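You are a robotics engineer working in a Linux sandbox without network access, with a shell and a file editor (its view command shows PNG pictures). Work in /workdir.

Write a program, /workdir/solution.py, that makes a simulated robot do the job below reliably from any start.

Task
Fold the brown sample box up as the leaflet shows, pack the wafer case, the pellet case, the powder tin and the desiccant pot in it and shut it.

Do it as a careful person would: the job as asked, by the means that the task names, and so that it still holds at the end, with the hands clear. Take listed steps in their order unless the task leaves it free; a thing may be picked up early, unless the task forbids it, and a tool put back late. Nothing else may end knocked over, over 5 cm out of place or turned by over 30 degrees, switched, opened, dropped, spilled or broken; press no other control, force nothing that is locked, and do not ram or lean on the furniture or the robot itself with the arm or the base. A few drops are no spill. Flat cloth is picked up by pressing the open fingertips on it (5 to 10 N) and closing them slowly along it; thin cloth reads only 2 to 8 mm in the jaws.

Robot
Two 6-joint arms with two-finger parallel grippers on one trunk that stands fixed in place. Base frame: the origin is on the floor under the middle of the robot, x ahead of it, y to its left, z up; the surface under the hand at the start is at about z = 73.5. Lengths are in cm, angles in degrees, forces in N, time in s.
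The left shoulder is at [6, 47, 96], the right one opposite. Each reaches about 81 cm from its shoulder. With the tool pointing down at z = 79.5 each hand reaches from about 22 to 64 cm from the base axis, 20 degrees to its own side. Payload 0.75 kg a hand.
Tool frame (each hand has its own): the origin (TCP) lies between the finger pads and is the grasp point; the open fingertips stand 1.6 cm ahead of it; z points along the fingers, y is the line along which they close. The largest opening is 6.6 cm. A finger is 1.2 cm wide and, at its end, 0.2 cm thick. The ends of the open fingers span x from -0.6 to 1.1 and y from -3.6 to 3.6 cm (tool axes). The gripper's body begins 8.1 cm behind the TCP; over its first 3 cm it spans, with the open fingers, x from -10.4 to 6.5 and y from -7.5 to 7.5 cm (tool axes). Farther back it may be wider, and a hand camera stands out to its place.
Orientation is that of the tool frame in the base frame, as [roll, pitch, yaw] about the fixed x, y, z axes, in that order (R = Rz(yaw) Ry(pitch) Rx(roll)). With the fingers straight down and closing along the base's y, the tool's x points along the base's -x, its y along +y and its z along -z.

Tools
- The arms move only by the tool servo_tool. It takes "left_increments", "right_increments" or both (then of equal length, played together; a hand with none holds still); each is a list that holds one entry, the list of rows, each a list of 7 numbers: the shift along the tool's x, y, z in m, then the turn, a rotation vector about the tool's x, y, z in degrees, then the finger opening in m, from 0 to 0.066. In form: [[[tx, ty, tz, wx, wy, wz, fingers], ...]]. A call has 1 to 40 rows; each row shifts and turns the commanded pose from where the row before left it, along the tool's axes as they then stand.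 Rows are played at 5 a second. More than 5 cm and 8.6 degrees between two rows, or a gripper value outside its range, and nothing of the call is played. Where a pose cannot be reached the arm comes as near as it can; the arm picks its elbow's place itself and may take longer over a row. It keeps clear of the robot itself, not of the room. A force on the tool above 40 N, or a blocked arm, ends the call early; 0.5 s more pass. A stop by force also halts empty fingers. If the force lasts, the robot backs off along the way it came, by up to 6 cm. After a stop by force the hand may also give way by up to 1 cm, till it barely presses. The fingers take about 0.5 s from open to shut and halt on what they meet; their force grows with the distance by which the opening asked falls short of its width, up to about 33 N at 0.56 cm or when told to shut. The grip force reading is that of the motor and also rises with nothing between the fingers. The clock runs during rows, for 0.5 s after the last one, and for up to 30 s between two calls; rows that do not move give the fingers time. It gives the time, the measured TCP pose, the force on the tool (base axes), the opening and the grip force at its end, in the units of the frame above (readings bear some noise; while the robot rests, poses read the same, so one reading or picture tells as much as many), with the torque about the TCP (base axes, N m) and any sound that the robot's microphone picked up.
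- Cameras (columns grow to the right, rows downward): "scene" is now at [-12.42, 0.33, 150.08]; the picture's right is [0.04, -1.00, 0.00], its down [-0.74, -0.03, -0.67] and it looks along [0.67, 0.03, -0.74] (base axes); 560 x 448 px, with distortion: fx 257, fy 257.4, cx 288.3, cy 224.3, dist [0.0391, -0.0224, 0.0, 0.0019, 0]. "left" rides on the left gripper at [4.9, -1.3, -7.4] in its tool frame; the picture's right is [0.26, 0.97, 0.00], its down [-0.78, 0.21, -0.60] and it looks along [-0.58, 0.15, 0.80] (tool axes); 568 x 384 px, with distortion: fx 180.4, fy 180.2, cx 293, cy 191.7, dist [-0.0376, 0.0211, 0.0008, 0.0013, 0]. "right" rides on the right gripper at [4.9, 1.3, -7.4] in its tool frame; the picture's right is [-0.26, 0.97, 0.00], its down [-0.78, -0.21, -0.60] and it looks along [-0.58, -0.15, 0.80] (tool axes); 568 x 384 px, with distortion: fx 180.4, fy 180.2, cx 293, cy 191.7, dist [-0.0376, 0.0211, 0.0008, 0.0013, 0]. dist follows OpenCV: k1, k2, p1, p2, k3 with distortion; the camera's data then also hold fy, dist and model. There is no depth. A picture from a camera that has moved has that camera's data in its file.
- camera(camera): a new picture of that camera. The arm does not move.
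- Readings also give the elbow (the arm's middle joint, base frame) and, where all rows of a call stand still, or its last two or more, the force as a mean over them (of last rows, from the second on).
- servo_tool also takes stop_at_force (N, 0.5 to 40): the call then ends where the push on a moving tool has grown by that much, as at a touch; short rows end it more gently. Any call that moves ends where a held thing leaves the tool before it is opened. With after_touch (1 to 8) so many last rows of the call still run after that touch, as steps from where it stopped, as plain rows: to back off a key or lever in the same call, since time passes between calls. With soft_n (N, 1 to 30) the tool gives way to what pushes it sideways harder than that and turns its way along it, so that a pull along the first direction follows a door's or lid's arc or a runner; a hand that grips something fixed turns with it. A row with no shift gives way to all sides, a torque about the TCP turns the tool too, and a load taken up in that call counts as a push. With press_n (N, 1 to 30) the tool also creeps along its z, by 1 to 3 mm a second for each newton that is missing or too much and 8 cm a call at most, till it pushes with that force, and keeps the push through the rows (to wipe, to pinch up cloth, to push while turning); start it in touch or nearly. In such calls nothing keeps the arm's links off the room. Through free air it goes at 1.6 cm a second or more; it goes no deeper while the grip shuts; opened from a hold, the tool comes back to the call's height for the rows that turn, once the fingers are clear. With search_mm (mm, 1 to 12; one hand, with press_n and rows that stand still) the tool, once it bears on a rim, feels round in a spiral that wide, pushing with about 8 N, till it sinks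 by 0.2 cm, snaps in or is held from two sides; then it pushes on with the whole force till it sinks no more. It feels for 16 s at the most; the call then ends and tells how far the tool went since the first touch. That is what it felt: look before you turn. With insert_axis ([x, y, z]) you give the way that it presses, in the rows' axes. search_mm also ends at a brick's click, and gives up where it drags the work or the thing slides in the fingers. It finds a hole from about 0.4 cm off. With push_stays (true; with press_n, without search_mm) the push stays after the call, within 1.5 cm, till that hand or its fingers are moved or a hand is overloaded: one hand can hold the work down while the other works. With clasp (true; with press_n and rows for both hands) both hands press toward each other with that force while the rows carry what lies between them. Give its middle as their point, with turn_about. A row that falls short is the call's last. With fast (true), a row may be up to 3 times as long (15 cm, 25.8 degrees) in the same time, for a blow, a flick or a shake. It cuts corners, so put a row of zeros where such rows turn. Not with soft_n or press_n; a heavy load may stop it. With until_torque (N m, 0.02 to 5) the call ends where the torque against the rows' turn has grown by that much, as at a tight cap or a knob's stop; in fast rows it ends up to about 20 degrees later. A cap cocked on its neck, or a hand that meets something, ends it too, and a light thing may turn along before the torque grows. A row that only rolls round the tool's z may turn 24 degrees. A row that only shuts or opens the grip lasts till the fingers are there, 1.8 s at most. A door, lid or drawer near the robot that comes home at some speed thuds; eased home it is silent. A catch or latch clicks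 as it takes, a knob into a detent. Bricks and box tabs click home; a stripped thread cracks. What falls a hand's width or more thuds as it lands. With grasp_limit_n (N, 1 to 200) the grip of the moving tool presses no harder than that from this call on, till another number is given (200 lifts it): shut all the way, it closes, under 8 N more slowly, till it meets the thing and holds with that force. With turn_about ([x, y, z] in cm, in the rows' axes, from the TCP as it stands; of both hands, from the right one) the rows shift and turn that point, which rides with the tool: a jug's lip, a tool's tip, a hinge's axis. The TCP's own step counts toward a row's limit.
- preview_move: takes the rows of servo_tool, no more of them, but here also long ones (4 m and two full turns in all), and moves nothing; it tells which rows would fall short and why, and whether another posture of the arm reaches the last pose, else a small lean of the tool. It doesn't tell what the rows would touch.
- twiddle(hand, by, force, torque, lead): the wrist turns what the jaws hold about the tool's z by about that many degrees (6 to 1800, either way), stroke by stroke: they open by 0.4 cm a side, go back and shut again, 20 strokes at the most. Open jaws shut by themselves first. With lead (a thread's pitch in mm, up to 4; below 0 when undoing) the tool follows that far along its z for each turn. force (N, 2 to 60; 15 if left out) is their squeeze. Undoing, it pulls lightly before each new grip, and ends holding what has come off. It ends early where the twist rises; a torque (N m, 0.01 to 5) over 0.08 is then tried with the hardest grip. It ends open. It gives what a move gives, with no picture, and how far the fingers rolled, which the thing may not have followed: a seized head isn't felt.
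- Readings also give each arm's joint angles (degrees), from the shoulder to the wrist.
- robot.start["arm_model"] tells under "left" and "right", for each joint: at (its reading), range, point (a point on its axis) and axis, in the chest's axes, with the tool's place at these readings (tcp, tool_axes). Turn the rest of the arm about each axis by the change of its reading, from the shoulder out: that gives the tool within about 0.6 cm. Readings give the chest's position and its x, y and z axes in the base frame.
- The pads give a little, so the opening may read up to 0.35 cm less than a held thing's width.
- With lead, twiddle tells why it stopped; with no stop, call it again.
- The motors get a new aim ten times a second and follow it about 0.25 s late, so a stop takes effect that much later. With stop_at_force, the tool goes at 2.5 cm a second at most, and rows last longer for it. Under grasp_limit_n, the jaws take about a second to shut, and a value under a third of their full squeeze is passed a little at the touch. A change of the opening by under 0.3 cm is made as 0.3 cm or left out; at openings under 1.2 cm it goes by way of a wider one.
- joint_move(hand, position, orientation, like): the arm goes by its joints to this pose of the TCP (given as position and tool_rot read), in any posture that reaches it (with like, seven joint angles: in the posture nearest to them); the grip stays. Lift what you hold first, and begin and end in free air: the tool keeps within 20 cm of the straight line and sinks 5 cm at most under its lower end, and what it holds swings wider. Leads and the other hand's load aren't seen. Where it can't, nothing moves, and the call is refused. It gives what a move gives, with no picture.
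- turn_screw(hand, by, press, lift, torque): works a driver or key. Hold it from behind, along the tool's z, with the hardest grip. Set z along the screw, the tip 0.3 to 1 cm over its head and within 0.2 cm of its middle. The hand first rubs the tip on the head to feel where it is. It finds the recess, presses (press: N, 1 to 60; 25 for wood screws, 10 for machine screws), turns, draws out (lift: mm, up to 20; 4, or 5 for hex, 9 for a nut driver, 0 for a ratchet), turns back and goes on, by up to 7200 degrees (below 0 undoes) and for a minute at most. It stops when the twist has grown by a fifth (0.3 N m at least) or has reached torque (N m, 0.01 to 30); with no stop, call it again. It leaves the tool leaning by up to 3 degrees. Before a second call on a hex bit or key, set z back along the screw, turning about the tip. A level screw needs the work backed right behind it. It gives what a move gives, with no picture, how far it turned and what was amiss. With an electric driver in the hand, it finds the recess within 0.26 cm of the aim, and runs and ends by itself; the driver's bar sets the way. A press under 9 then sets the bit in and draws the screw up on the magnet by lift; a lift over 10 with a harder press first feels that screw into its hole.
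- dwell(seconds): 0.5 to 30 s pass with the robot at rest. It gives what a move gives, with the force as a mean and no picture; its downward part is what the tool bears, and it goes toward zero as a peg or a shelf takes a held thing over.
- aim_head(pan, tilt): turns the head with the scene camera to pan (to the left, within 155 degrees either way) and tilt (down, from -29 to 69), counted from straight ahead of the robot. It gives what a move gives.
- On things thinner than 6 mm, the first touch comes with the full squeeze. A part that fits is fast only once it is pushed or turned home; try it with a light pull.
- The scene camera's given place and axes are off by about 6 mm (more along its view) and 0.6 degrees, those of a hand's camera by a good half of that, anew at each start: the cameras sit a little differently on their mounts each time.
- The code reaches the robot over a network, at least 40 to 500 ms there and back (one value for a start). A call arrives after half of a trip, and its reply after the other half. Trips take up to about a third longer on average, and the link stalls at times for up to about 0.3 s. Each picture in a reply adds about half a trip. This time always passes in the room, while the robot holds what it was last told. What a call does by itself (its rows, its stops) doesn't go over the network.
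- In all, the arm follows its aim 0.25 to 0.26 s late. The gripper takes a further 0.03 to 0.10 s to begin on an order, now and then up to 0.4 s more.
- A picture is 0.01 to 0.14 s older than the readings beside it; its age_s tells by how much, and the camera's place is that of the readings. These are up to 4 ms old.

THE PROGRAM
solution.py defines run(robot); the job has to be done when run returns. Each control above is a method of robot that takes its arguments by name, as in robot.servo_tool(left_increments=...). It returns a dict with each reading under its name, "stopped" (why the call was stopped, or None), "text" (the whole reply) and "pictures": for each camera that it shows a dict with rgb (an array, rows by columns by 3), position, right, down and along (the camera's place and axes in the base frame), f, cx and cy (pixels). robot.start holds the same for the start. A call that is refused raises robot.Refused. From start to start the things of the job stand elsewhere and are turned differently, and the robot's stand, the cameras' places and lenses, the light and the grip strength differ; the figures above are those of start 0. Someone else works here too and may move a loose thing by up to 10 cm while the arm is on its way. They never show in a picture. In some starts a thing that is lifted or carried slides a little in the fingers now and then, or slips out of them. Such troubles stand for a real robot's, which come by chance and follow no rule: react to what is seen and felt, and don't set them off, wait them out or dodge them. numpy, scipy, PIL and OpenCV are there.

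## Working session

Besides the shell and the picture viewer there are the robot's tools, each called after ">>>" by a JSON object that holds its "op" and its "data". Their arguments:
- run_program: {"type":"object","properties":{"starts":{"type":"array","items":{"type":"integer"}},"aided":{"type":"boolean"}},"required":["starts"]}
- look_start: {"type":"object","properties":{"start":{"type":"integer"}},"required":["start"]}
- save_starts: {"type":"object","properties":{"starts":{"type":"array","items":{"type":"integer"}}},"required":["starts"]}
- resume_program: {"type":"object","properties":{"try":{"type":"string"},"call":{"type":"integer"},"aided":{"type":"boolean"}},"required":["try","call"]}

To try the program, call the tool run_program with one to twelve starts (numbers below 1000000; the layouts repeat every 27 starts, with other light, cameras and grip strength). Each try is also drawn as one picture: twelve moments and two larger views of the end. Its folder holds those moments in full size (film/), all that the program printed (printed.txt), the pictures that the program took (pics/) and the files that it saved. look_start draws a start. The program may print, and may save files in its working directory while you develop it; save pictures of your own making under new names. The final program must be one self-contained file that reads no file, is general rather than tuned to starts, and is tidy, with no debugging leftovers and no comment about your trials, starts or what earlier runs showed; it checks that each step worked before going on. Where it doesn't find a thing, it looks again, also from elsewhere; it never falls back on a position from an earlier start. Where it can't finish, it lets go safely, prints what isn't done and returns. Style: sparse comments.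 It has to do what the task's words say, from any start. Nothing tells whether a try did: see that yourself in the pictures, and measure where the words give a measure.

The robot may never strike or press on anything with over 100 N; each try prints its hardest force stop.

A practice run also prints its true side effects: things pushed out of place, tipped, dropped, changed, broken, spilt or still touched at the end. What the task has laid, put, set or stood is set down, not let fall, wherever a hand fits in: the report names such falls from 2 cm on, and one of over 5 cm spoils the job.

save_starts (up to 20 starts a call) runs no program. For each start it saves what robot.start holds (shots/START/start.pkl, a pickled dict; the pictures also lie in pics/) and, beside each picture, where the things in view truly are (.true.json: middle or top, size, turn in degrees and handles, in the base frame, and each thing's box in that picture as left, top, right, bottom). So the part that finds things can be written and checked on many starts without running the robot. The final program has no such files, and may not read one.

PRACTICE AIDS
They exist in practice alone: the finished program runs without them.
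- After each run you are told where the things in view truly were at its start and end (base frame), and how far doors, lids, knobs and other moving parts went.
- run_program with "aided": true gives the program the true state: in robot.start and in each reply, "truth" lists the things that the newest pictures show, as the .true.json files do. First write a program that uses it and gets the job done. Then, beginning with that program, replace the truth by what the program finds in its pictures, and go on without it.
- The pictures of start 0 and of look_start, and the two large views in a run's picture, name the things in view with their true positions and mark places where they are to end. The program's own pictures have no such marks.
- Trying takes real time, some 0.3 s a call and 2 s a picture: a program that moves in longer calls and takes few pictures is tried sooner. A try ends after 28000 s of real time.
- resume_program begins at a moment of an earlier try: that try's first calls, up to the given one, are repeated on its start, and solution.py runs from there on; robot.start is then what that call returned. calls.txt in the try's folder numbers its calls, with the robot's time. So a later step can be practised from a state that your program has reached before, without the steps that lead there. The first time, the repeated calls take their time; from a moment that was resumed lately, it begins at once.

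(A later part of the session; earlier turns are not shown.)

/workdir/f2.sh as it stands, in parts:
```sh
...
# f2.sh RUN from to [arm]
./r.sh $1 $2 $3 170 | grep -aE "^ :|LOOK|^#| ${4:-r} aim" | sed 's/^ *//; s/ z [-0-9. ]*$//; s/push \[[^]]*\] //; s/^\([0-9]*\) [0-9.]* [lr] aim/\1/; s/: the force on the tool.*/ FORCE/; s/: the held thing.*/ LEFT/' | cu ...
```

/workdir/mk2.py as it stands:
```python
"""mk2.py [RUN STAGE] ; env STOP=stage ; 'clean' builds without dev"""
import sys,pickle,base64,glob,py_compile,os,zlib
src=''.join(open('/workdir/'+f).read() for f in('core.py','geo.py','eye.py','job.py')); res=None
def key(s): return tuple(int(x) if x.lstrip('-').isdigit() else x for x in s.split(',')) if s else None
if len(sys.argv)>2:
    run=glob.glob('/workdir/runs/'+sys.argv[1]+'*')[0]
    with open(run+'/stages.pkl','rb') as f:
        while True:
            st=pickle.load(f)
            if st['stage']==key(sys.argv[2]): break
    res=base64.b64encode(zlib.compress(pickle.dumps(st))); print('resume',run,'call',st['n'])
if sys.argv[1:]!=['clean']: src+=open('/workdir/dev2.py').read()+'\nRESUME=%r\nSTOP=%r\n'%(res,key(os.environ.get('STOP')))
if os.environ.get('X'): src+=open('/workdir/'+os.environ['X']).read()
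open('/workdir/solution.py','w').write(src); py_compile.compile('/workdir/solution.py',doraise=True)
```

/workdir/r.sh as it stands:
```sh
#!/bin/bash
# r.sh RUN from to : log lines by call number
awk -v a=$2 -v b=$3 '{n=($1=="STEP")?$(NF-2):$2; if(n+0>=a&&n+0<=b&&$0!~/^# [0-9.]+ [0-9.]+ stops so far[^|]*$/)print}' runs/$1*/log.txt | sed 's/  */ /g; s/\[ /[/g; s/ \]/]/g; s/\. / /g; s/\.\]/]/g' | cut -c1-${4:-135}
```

```bash
cd /workdir && for s in 113 116; do echo "== $s"; m=$(grep -a "^STEP shut_lid" runs/045_start$s*/log.txt | head -1 | awk '{print $4}'); ./r.sh 045_start$s $((m-1)) $((m+17)) 150 | sed 's/^ *//; s/ z [-0-9. ]*$//; s/push \[[^]]*\] //; s/^\([0-9]*\) [0-9.]* \([lr]\) aim/\1\2/; s/: the held thing.*/ LEFT/' | cut -c1-140| tr '\n' '~' | sed 's/~: [0-9]*/ =>/g' | tr '~' '\n'; done; echo; echo == 119;  s=119; m=$(grep -a "^STEP shut_lid" runs/045_start$s*/log.txt | head -1 | awk '{print $4}'); ./r.sh 045_start$s $((m-1)) $((m+12)) 150 | sed 's/^ *//; s/ z [-0-9. ]*$//; s/push \[[^]]*\] //; s/^\([0-9]*\) [0-9.]* \([lr]\) aim/\1\2/; s/: the held thing.*/ LEFT/' | cut -c1-140| tr '\n' '~' | sed 's/~: [0-9]*/ =>/g' | tr '~' '\n'
```

```text
== 113
LOOK 453 3 0.91 [43 -4.9 2] d [-0.2 -0.1 -0] back=32/8 lid=8/9 nFE=84/90 nBE=84/88 fFE=82/90
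STEP shut_lid call 453 t 835.0
454r [-0 -6.5 5.1] err [0.09 -0.31 -0.09] F [1 0 19] gap 0.0 18.6
455l [-2 0.25 12.37] err [-0.3 -0.25 -0.74] F [1 -1 4] gap 0.0 17.5 => top=90 inner=89 lid=48
456r [1.5 -5.95 15.56] err [-0.21 -0.41 -0.18] F [-7 -6 -0] gap 6.61 0.0 => back=90 fBE=90
457l [-2 -0.66 11.01] err [-0.15 0.06 -0.93] F [-5 7 4] gap 0.0 17.5 => lid=58
458r [1.5 -6.41 9.93] err [-0.14 -0.07 -0.23] F [1 2 4] gap 6.61 0.0 => lid=63
459l [1.5 8.1 3.6] err [0.09 0 -0.7] F [-6 4 3] gap 0.0 17.4
460l [1.5 8.1 3.6] err [0.98 0.8 -0.74] F [0 6 2] gap 0.0 17.1
460r [1.5 -4.35 8.88] err [1.09 -2.01 -0.81] F [7 -5 0] gap 3.95 23.3 => back=86 lid=79 flap=46
461r [1.5 -4.84 6.04] err [1.08 -1.84 -0.72] F [1 -8 4] gap 3.95 23.0 => lid=87
462r [1.5 -5.88 6.46] err [0.65 -1.58 -0.64] F [-8 -10 2] gap 4.38 3.1 => lid=90 flap=-5
463r [1.5 -5.59 5.04] err [1.03 -2.13 0.22] F [-7 -12 22] gap 3.5 3.7 => flap=-8
464l [-0 16 11] err [-0.12 0.07 -0.65] F [6 -4 -4] gap 0.0 17.8
464r [-0 -10 13] err [-0.22 -0.28 -0.61] F [9 6 -2] gap 3.36 0.1 => back=49 lid=51 flap=14
465l [-1.96 30 12] err [-0.26 0.02 -0.36] F [6 -3 -4] gap 0.0 17.6
465r [-3.41 -12 12] err [0.02 -0.22 -0.38] F [7 4 -3] gap 3.36 0.1
LOOK 468 3 0.88 [43.1 -3.4 -0.4] d [-0.3 -0.1 -0.4] back=46/49 lid=49/51 flap=85/14 nFE=84/90 nBE=84/88 fFE=83/90 fBE=84/89
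STEP shut_lid call 468 t 866.9
469r [0 -6.5 5.1] err [0.15 -0.21 -0.24] F [4 2 18] gap 0.0 17.2 => fBE=86
470l [-2 0.25 12.37] err [0.45 -1.02 4.22] F [-9 14 31] gap 0.0 18.7 => top=93 lid=62 flap=17 nBE=100 fW=88
== 116
LOOK 471 3 0.94 [42.9 -4.3 2.3] d [0.3 0.3 0.3] back=34/9 lid=4/4 nFE=84/90 nBE=84/90 fFE=82/90
STEP shut_lid call 471 t 928.8
472r [-0 -6.5 5.1] err [0.01 -0.17 -0.25] F [5 1 18] gap 0.0 20.4
473l [-2 0.25 12.37] err [-0.2 -0.18 -0.39] F [2 1 4] gap 0.0 18.4 => lid=47
474r [1.5 -5.95 15.56] err [-0.36 -0.14 -0.62] F [-8 -6 -2] gap 6.59 0.0 => back=90 fBE=90
475l [-2 -0.66 11.01] err [-0.07 -0.03 -0.61] F [-4 6 4] gap 0.0 19.1 => lid=56
476r [1.5 -6.41 9.93] err [-0.2 0.01 -0.42] F [2 1 3] gap 6.59 0.1 => lid=63
477l [1.5 8.1 3.6] err [-0.19 -0.15 -0.41] F [-5 5 3] gap 0.0 18.9
478l [1.5 8.1 3.6] err [1.04 0.98 -0.65] F [-8 13 4] gap 0.0 18.9
478r [1.5 -4.35 8.88] err [1.11 -1.93 -0.68] F [8 -4 1] gap 3.56 7.4 => back=86 lid=78 flap=42
479r [1.5 -4.84 6.04] err [0.96 -1.93 -0.78] F [2 -7 4] gap 3.56 7.3 => lid=87
480r [1.5 -5.88 6.46] err [0.43 -1.53 -0.98] F [-8 -10 1] gap 4.25 0.4 => lid=91 flap=-3
481r [1.5 -5.59 5.04] err [0.86 -1.96 0.2] F [-5 -10 22] gap 3.49 3.1
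482l [0 16 11] err [-0.04 0.04 -0.67] F [5 -4 -4] gap 0.0 18.2
482r [-0 -10 13] err [-0.19 -0.18 -0.65] F [7 8 -1] gap 3.35 0.0 => back=49 lid=52 flap=17
483l [-1.72 30 12] err [-0.02 -0.02 -0.35] F [6 -2 -4] gap 0.0 18.8
483r [-3.42 -12 12] err [-0.19 -0.08 -0.34] F [8 6 -3] gap 3.35 0.1
LOOK 486 3 0.89 [43.3 -2.8 -1.6] d [0.3 0.3 0.4] top=88/93 inner=92/86 back=47/49 lid=50/52 flap=85/17 nFE=84/90 nBE=84/88 fFE=82/90 fBE=84/
STEP shut_lid call 486 t 963.1
487r [-0 -6.5 5.1] err [0.03 -0.25 -0.29] F [6 1 18] gap 0.0 19.5 => fBE=86
488l [-2 0.25 12.37] err [0.65 -0.84 4.24] F [-9 14 31] gap 0.0 19.8 => top=94 inner=86 lid=62 nBE=100 nW=88 fW=88

== 119
LOOK 405 3 0.90 [43 -4.2 1.4] d [0.2 -0 -0.6] back=32/9 lid=8/7 nBE=84/89 fFE=81/90
STEP shut_lid call 405 t 764.6
406r [0 -6.5 5.1] err [0.13 -0.1 -0.27] F [1 -0 20] gap 0.0 18.3
407l [-2 0.25 12.37] err [-0.21 -0.31 -0.85] F [-0 -1 4] gap 0.0 18.0 => lid=49
408r [1.5 -5.95 15.56] err [-0.2 -0.15 -0.67] F [-8 -6 0] gap 6.6 0.0 => back=90 fBE=90
409l [-2 -0.66 11.01] err [-0.19 -0.1 -0.93] F [-6 6 3] gap 0.0 18.1 => lid=58
410r [1.5 -6.41 9.93] err [-0.26 0.11 -0.65] F [1 2 3] gap 6.6 0.0 => lid=64
411l [1.5 8.1 3.6] err [-0.13 -0.09 -0.82] F [-6 5 4] gap 0.0 18.2
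# 412 788.4 stopped in row 8 (right hand) LEFT
# 412 forces [array([-6., 5., 4]), array([1., 1., 3])] -> [array([1., 0., -0]), array([3., 1., 1])]
412l [1.5 8.1 3.6] err [0.07 0.02 -0.92] F [1 0 -0] gap 0.0 17.7
412r [1.5 -4.35 8.88] err [0.16 -0.26 -0.38] F [3 1 1] gap 3.37 0.7 => back=85 lid=74 flap=97
# 413 forces [array([1., 0., -0]), array([3., 1., 1])] -> [array([4., 0., -0]), array([6., 1., -4])]
413l [1.5 8.1 3.6] err [0.09 -0.02 -0.81] F [4 0 -0] gap 0.0 17.9
413r [1.5 -4.35 8.88] err [0.14 -0.16 -0.23] F [6 1 -4] gap 3.37 1.3
414r [1.5 -4.84 6.04] err [0.15 0.17 0.32] F [2 -2 4] gap 3.37 0.2 => lid=82 flap=107
415r [1.5 -5.88 6.46] err [-0.31 0.51 0.23] F [-8 -6 1] gap 4.18 0.7 => flap=92
416r [1.5 -5.59 5.04] err [-0.14 0.06 -0.31] F [-3 -4 4] gap 3.4 0.6 => lid=94 flap=86
417l [-0 16 11] err [0.02 -0.32 0.28] F [6 -3 -4] gap 0.0 17.2
417r [0 -10 13] err [-0.03 0.42 0.16] F [8 8 -3] gap 3.4 0.0
```

```bash
cd /workdir && wc -l core.py geo.py eye.py job.py mk2.py && cat core.py
```

```text
  291 core.py
  103 geo.py
  301 eye.py
  777 job.py
   14 mk2.py
 1486 total
import copy
import itertools
import re

import cv2
import numpy as np
from scipy.linalg import block_diag
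from scipy.spatial import ConvexHull
from scipy.spatial.transform import Rotation

TABLE = 73.5
UP = np.array([0., 0., 1.])
TIP = np.array([.3, 0., 1.6])


def unit(v):
    v = np.asarray(v, float)
    return v / np.linalg.norm(v, axis=-1, keepdims=True)


def turn(axis, degrees=None):
    """Rotation about an axis, or by a rotation vector in degrees."""
    v = np.asarray(axis, float) if degrees is None else unit(axis) * degrees
    return cv2.Rodrigues(np.radians(v))[0]


def rx(a):
    return turn([a, 0, 0])


def ry(a):
    return turn([0, a, 0])


def rz(a):
    return turn([0, 0, a])


def rotvec(R):
    return Rotation.from_matrix(R).as_rotvec(degrees=True)


def sin(a):
    return np.sin(np.radians(a))


def cos(a):
    return np.cos(np.radians(a))


def atan2(y, x):
    return np.degrees(np.arctan2(y, x))


def wrap(a):
    return (a + 180) % 360 - 180


def hand(across, tilt, side, lean):
    """Tool axes that close along `across`, tilted that way, with the camera on `side` and leaning there."""
    z = -(cos(lean) * (sin(tilt) * across + cos(tilt) * UP) + sin(lean) * side)
    x = unit(side - z * (z @ side))
    return np.array([x, np.cross(z, x), z]).T


def finger(R, towards, gap):
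    """The tip of the finger that lies `towards` a direction, in tool axes."""
    return TIP + [0, np.sign(R[:, 1] @ towards) * gap / 2, 0]


DOWN = np.diag([-1., 1., -1.])


class Failed(Exception):
    pass


# ---------------------------------------------------------------- arms

LOW = np.array([-175, -104, 30, -175, 13, -175.])
HIGH = np.array([175, 70, 178, 175, 126, 175.])
STIFFNESS = np.array([1.35, 5.5, 5.5, 1.15, 2.5, 0.2])      # N m per degree
SAG = np.array([0, 0.6, 0.2, 0, 0.2, 0])
DEAD_BAND = np.array([0.03, 0.62, 0.4, 0.25, 0.28, 0.1])
UPPER_ARM, FOREARM, HAND = np.array([5.955, 0, 30]), 30., 19.97
TRUNK = 25.      # an upright hand has to stay ahead of this
LEANS = np.array([[0, 0, 0]] + [[a * cos(b), a * sin(b), 0] for a in range(2, 41, 2) for b in range(0, 360, 30)])


class Arm:
    """One arm. `error` holds its joint offsets, camera mount and base offset, as seen by its camera."""

    def __init__(self, name, reading):
        self.name = name
        self.sign = -1 if name == 'left' else 1
        self.shoulder = np.array([6., -47. * self.sign, 96.])
        self.error = np.zeros(18)
        self.read(reading)
        self.halted()

    def read(self, reading):
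        n = self.name
        self.read_pose = (np.array(reading[n + '_position'], float),
                          Rotation.from_euler('xyz', reading[n + '_tool_rot'], degrees=True).as_matrix())
        self.q = np.array(reading[n + '_joint angles'], float)[[0, 1, 3, 4, 5, 6]]
        self.force = np.array(reading[n + '_contact_force'], float)
        self.opening, self.grip = reading[n + '_finger_gap'], reading[n + '_grasp_force']

    def halted(self):
        """Counts on from the measured pose, which is only roughly the commanded one."""
        self.sent, self.aim, self.pull, self.adrift = self.read_pose, self.q, self.q, True
        self.slack, self.bias, self.push = np.zeros(6), np.zeros(6), np.zeros(3)
        self.gap = float(np.clip(self.opening - .6 * (self.grip > 3), 0, 6.6))

    def trim(self):
        """Makes up for what the hand, at rest in free air, is off its aim."""
        self.bias = self.bias + self.aim - self.q
        self.adrift |= self.astray()

    def astray(self):
        return np.linalg.norm(self.tip() - self.aimed()[0]) > 1.6

    def chain(self, q):
        """Nominal TCP place and axes, and each joint's axis and a point on it."""
        s = self.sign
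        R1 = rz(s * q[0])
        R2 = R1 @ ry(q[1])
        R3 = R2 @ ry(q[2])
        R4 = R3 @ rz(s * q[3])
        R5 = R4 @ ry(q[4])
        elbow = self.shoulder + R2 @ UPPER_ARM
        wrist = elbow + FOREARM * R3[:, 2]
        axes = np.array([s * UP, R1[:, 1], R1[:, 1], s * R3[:, 2], R4[:, 1], s * R5[:, 2]])
        points = np.array([self.shoulder, self.shoulder, elbow, wrist, wrist, wrist])
        return wrist + HAND * R5[:, 2], R5 @ rz(s * q[5]), axes, points

    def place(self, q, error=None):
        """True TCP place and axes at these joint readings."""
        e = self.error if error is None else error
        p, R = self.chain(q + e[:6])[:2]
        B = turn(e[15:])
        return self.shoulder + e[12:15] + B @ (p - self.shoulder), B @ R

    def joints(self, p, R, near):
        """Joint readings that put the TCP there, in the posture nearest to `near`; None if out of reach."""
        e, s = self.error, self.sign
        B = turn(e[15:]).T
        R = B @ R
        w = B @ (p - self.shoulder - e[12:15]) - HAND * R[:, 2]
        upper = np.linalg.norm(UPPER_ARM)
        c = (w @ w - upper ** 2 - FOREARM ** 2) / (2 * upper * FOREARM)
        if abs(c) > 1:
            return None
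        bend, kink, waist = np.degrees(np.arccos(c)), atan2(UPPER_ARM[0], UPPER_ARM[2]), atan2(w[1], w[0])
        q1 = atan2(np.hypot(w[0], w[1]), w[2]) - atan2(FOREARM * sin(bend), upper + FOREARM * c) - kink
        M = (rz(waist) @ ry(q1 + bend + kink)).T @ R
        q3, q4 = s * atan2(M[1, 2], M[0, 2]), np.degrees(np.arccos(np.clip(M[2, 2], -1, 1)))
        q5 = s * atan2(M[2, 1], -M[2, 0])
        options = np.array([[s * waist, q1, bend + kink, q3, q4, q5],
                            [s * waist, q1, bend + kink, q3 + 180, -q4, q5 + 180]]) - e[:6]
        return wrap(options[np.abs(wrap(options - near))[:, 3:5].sum(1).argmin()])

    def reach(self, p, R, point=TIP, give=16):
        """Joints that bring a point of the hand to p, with its axes at most `give` degrees from R; or None."""
        for lean in LEANS[np.linalg.norm(LEANS, axis=1) <= give + .1]:
            S = turn(lean) @ R
            q = self.joints(p - S @ point, S, self.aim)
            if q is not None and (LOW < q).all() and (q < HIGH).all():
                tcp, axes = self.chain(q)[:2]
                if tcp[0] > TRUNK + 9.5 * max(axes[0, 2], 0):
                    return q

    def tip(self, point=TIP):
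        p, R = self.place(self.q)
        return p + R @ point

    def aimed(self, point=TIP):
        p, R = self.place(self.aim)
        return p + R @ point, R

    def command(self, q, push, gap, point):
        """The pose to command for the joints to go to q and bear with `push`, allowing for their give and friction."""
        p, R, axes, points = self.chain(q)
        pull = q + (np.cross(axes, p + R @ point - points) @ push) / 100 / STIFFNESS
        self.slack = np.clip(self.slack + (pull - self.pull) / .15, -1, 1)
        self.aim, self.pull, self.push, self.gap = q, pull, push, gap
        return (*self.chain(pull - SAG + DEAD_BAND * self.slack + self.bias)[:2], gap)

    def commands(self, ways):
        def solve(p, R):
            q = self.reach(p, R, way.point, way.give)
            if q is None:
                raise Failed('the %s hand cannot reach %s' % (self.name, p.round()))
            return q
        out = []
        for way in ways:
            p0, R0 = self.aimed(way.point)
            p1 = p0 if way.p is None else np.asarray(way.p, float)
            q1 = solve(p1, R0 if way.R is None else way.R)
            roll = self.sign * (q1[5] - self.aim[5])
            w = rotvec(R0.T @ self.place(q1)[1] @ rz(-roll))
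            f0, f1 = self.push, np.zeros(3) if way.push is None else np.asarray(way.push, float)
            g0, g1 = self.gap, self.gap if way.gap is None else float(np.clip(way.gap, 0, 6.6))
            n = int(max(np.linalg.norm(p1 - p0) / way.step, np.linalg.norm(w + roll * UP) / 7.5, way.rows - .5)) + 1
            for k in np.arange(1, n + 1) / n:
                gap = g0 + (g1 - g0) * k
                if k < 1 and min(abs(gap - self.gap), abs(gap - g1)) < .31:
                    gap = self.gap
                q = solve(p0 + (p1 - p0) * k, R0 @ turn(w * k) @ rz(roll * k))
                out.append(self.command(q, f0 + (f1 - f0) * k, gap, way.point))
        return out

    def rows(self, commands):
        out = []
        for p, R, gap in commands:
            (p0, R0), self.sent = self.sent, (p, R)
            w = rotvec(R0.T @ R)
            n = int(max(np.linalg.norm(p - p0) / 4.95, np.linalg.norm(w) / 8.55)) + 1
            out += [[*((R0 @ turn(w * i / n)).T @ (p - p0) / n / 100), *(w / n), gap / 100] for i in range(n)]
        return [[float(x) for x in row] for row in out]


class Way:
    """A waypoint for a point of the hand; `step` is in cm per row, `push` the force to bear with."""

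    def __init__(self, p=None, R=None, gap=None, push=None, step=3.5, rows=1, point=TIP, give=16):
        self.p, self.R, self.gap, self.push = p, R, gap, push
        self.step, self.rows, self.point, self.give = step, rows, np.asarray(point, float), give


class Body:
    def __init__(self, robot):
        self.robot = robot
        self.arms = self.left, self.right = Arm('left', robot.start), Arm('right', robot.start)
        self.clicks = 0

    def call(self, control, **arguments):
        try:
            reply = getattr(self.robot, control)(**arguments)
        except self.robot.Refused as refusal:
            raise Failed(refusal)
        for arm in self.arms:
            arm.read(reply)
            arm.adrift |= arm.name + ' hand out of reach' in reply['text']
        self.clicks += reply['text'].partition('heard:')[2].split('\n')[0].count('click')
        return reply

    def play(self, commands, **options):
        """Gives why the arms stopped, if they did, and after how many rows."""
        rows = {arm: arm.rows(poses) for arm, poses in commands.items()}
        n = max(map(len, rows.values()))
        for arm, r in rows.items():
            r += [[0., 0., 0., 0., 0., 0., arm.gap / 100]] * (n - len(r))
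        for i in range(0, n, 40):
            chunks = {arm.name + '_increments': [r[i:i + 40]] for arm, r in rows.items()}
            stopped = self.call('servo_tool', **chunks, **options)['stopped']
            if stopped:
                return stopped, i + int((re.findall(r'row (\d+)', stopped) or [1])[0])
        return None, n

    def move(self, *plans, firm=False, laden=False, **options):
        """Plays (arm, waypoints) pairs together. A `firm` move may end in a stop by force.

        Card that gives way under a finger is taken for a lost load, so only a `laden` move ends at that."""
        planned = {arm: copy.copy(arm) for arm, _ in plans}
        commands = {arm: planned[arm].commands(ways) for arm, ways in plans}
        for arm in planned:
            vars(arm).update(vars(planned[arm]))
        stopped, played = self.play(commands, **options)
        for _ in range(3):
            if laden or 'held thing' not in (stopped or ''):
                break
            for arm in self.arms:
                commands[arm] = commands.get(arm, [])[played - 1:] or [(*arm.sent, arm.gap)]
                arm.sent, arm.adrift = arm.read_pose, True
            stopped, played = self.play(commands)
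        if stopped:
            for arm in self.arms:
                arm.halted()
            if not firm:
                raise Failed(stopped)

    def settle(self):
        """Makes the commanded poses those that the rows count from; the hands have to be in free air."""
        for arm in self.arms:
            arm.bias = np.zeros(6)
            if arm.adrift or arm.astray():
                p, R = arm.sent
                self.call('joint_move', hand=arm.name, position=p.tolist(), like=np.insert(arm.aim, 2, 0).tolist(),
                          orientation=Rotation.from_matrix(R).as_euler('xyz', degrees=True).tolist())
                arm.adrift = False
```

```bash
cd /workdir && cat geo.py
```

```text
# ---------------------------------------------------------------- the box

CARD = .25


def panels():
    """Each panel's parent, crease (a point and the axis that folds it up) and outline in the flat blank.

    u runs across the blank, v from the front wall towards the lid."""
    def both(half):
        return half + [(-u, v) for u, v in half[::-1]]
    out = {'base': (None, None, None, both([(8.1, -7.68), (8.1, 7.63)]))}
    for name, parent, v, half in (('front', 'base', -7.68, [(8.22, -7.68), (8.22, -12.5)]),
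                                  ('top', 'front', -12.5, [(7.91, -12.5), (7.87, -13.2)]),
                                  ('inner', 'top', -13.2, [(7.87, -13.2), (7.6, -17.8)]),
                                  ('back', 'base', 7.63, [(8.12, 7.63), (8.12, 12.4)]),
                                  ('lid', 'back', 12.4, [(7.88, 12.4), (7.88, 26.7)]),
                                  ('flap', 'lid', 26.7, [(7.25, 26.7), (6.05, 30.68)])):
        out[name] = (parent, (0, v), (np.sign(v), 0), both(half))
    for s, n in ((-1, 'near '), (1, 'far ')):
        for name, parent, point, axis, outline in (
                ('side', 'base', (8.1, 0), (0, -s), [(8.1, -7.3), (12.95, -7.3), (12.95, 7.22), (8.1, 7.22)]),
                ('front ear', n + 'side', (0, -7.35), (-1, 0),
                 [(8.5, -7.35), (8.5, -13.37), (11.8, -13.37), (12.77, -11.35), (12.77, -7.35)]),
                ('back ear', n + 'side', (0, 7.3), (1, 0),
                 [(8.5, 7.3), (12.77, 7.3), (12.77, 10.75), (11.8, 12.8), (8.5, 12.8)]),
                ('wing', 'lid', (7.75, 0), (0, -s), [(7.8, 13.0), (8.7, 13.28), (9.75, 14.13), (10.65, 15.37),
                                                     (11.7, 17.4), (11.7, 24.5), (7.8, 26.03)])):
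            out[n + name] = (parent, (s * point[0], point[1]), axis, [(s * u, v) for u, v in outline])
    return out


PANELS = panels()
CREASES = list(PANELS)[1:]


class Box:
    """Where the box is and how far its creases are folded. `lid` is 1 with the lid to the left, else -1."""

    def __init__(self, x, y, yaw, lid, angle=None):
        self.pose, self.lid = np.array([x, y, yaw], float), lid
        self.angle = dict(angle or dict.fromkeys(CREASES, 0.))

    @property
    def axes(self):
        return rz(self.pose[2]) * [1, self.lid, 1]

    def at(self, u, v, h=0.):
        return np.array([*self.pose[:2], TABLE]) + self.axes @ [u, v, h]

    def frames(self, **angles):
        """For each panel, the axes and origin that take its part of the flat blank into the room."""
        out = {'base': (self.axes, self.at(0, 0, CARD / 2))}
        for name in CREASES:
            parent, point, axis, _ = PANELS[name]
            (R, origin), fold = out[parent], turn([*axis, 0], angles.get(name, self.angle[name]))
            out[name] = R @ fold, origin + R @ (np.eye(3) - fold) @ [*point, 0]
        return out

    def on(self, panel, points, **angles):
        """Where points (u, v, height over the card's middle) of the flat blank go with their panel."""
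        R, origin = self.frames(**angles)[panel]
        return np.asarray(points, float) @ R.T + origin

    def corners(self):
        return np.vstack([np.array(PANELS[n][3]) @ R.T[:2] + origin for n, (R, origin) in self.frames().items()])

    def rim(self):
        R, origin = (np.array(a)[RIM_PANEL] for a in zip(*self.frames().values()))
        return np.einsum('nij,nj->ni', R, RIM) + origin

    def hides(self, eye, rays, panels=PANELS, **angles):
        """Which of the rays from `eye` meet one of the panels."""
        hit, frames = np.zeros(len(rays), bool), self.frames(**angles)
        for name in panels:
            R, origin = frames[name]
            corners = np.array(PANELS[name][3]) @ R.T[:2] + origin - eye
            walls = np.cross(corners, np.roll(corners, 1, 0))
            hit |= (walls * np.sign(walls @ corners.mean(0))[:, None] @ rays.T > 0).all(0)
        return hit


def lineage(name):
    """The creases that carry a panel."""
    return [] if name == 'base' else [name] + lineage(PANELS[name][0])


def rim():
    """Points along the edges of all panels, the directions of those edges, and whose they are."""
    out = []
    for i, (_, _, _, outline) in enumerate(PANELS.values()):
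        outline = np.c_[outline, np.zeros(len(outline))]
        for a, b in zip(outline, np.roll(outline, 1, 0)):
            length = np.linalg.norm(b - a)
            for s in np.linspace(.4, length - .4, int(length / .6)) if length > 1.2 else ():
                out.append((a + unit(b - a) * s, unit(b - a), outline.mean(0), i))
    return map(np.array, zip(*out))


RIM, RIM_ALONG, RIM_MIDDLE, RIM_PANEL = rim()
CARRIES = np.array([[crease in lineage(name) for crease in CREASES] for name in PANELS])
```

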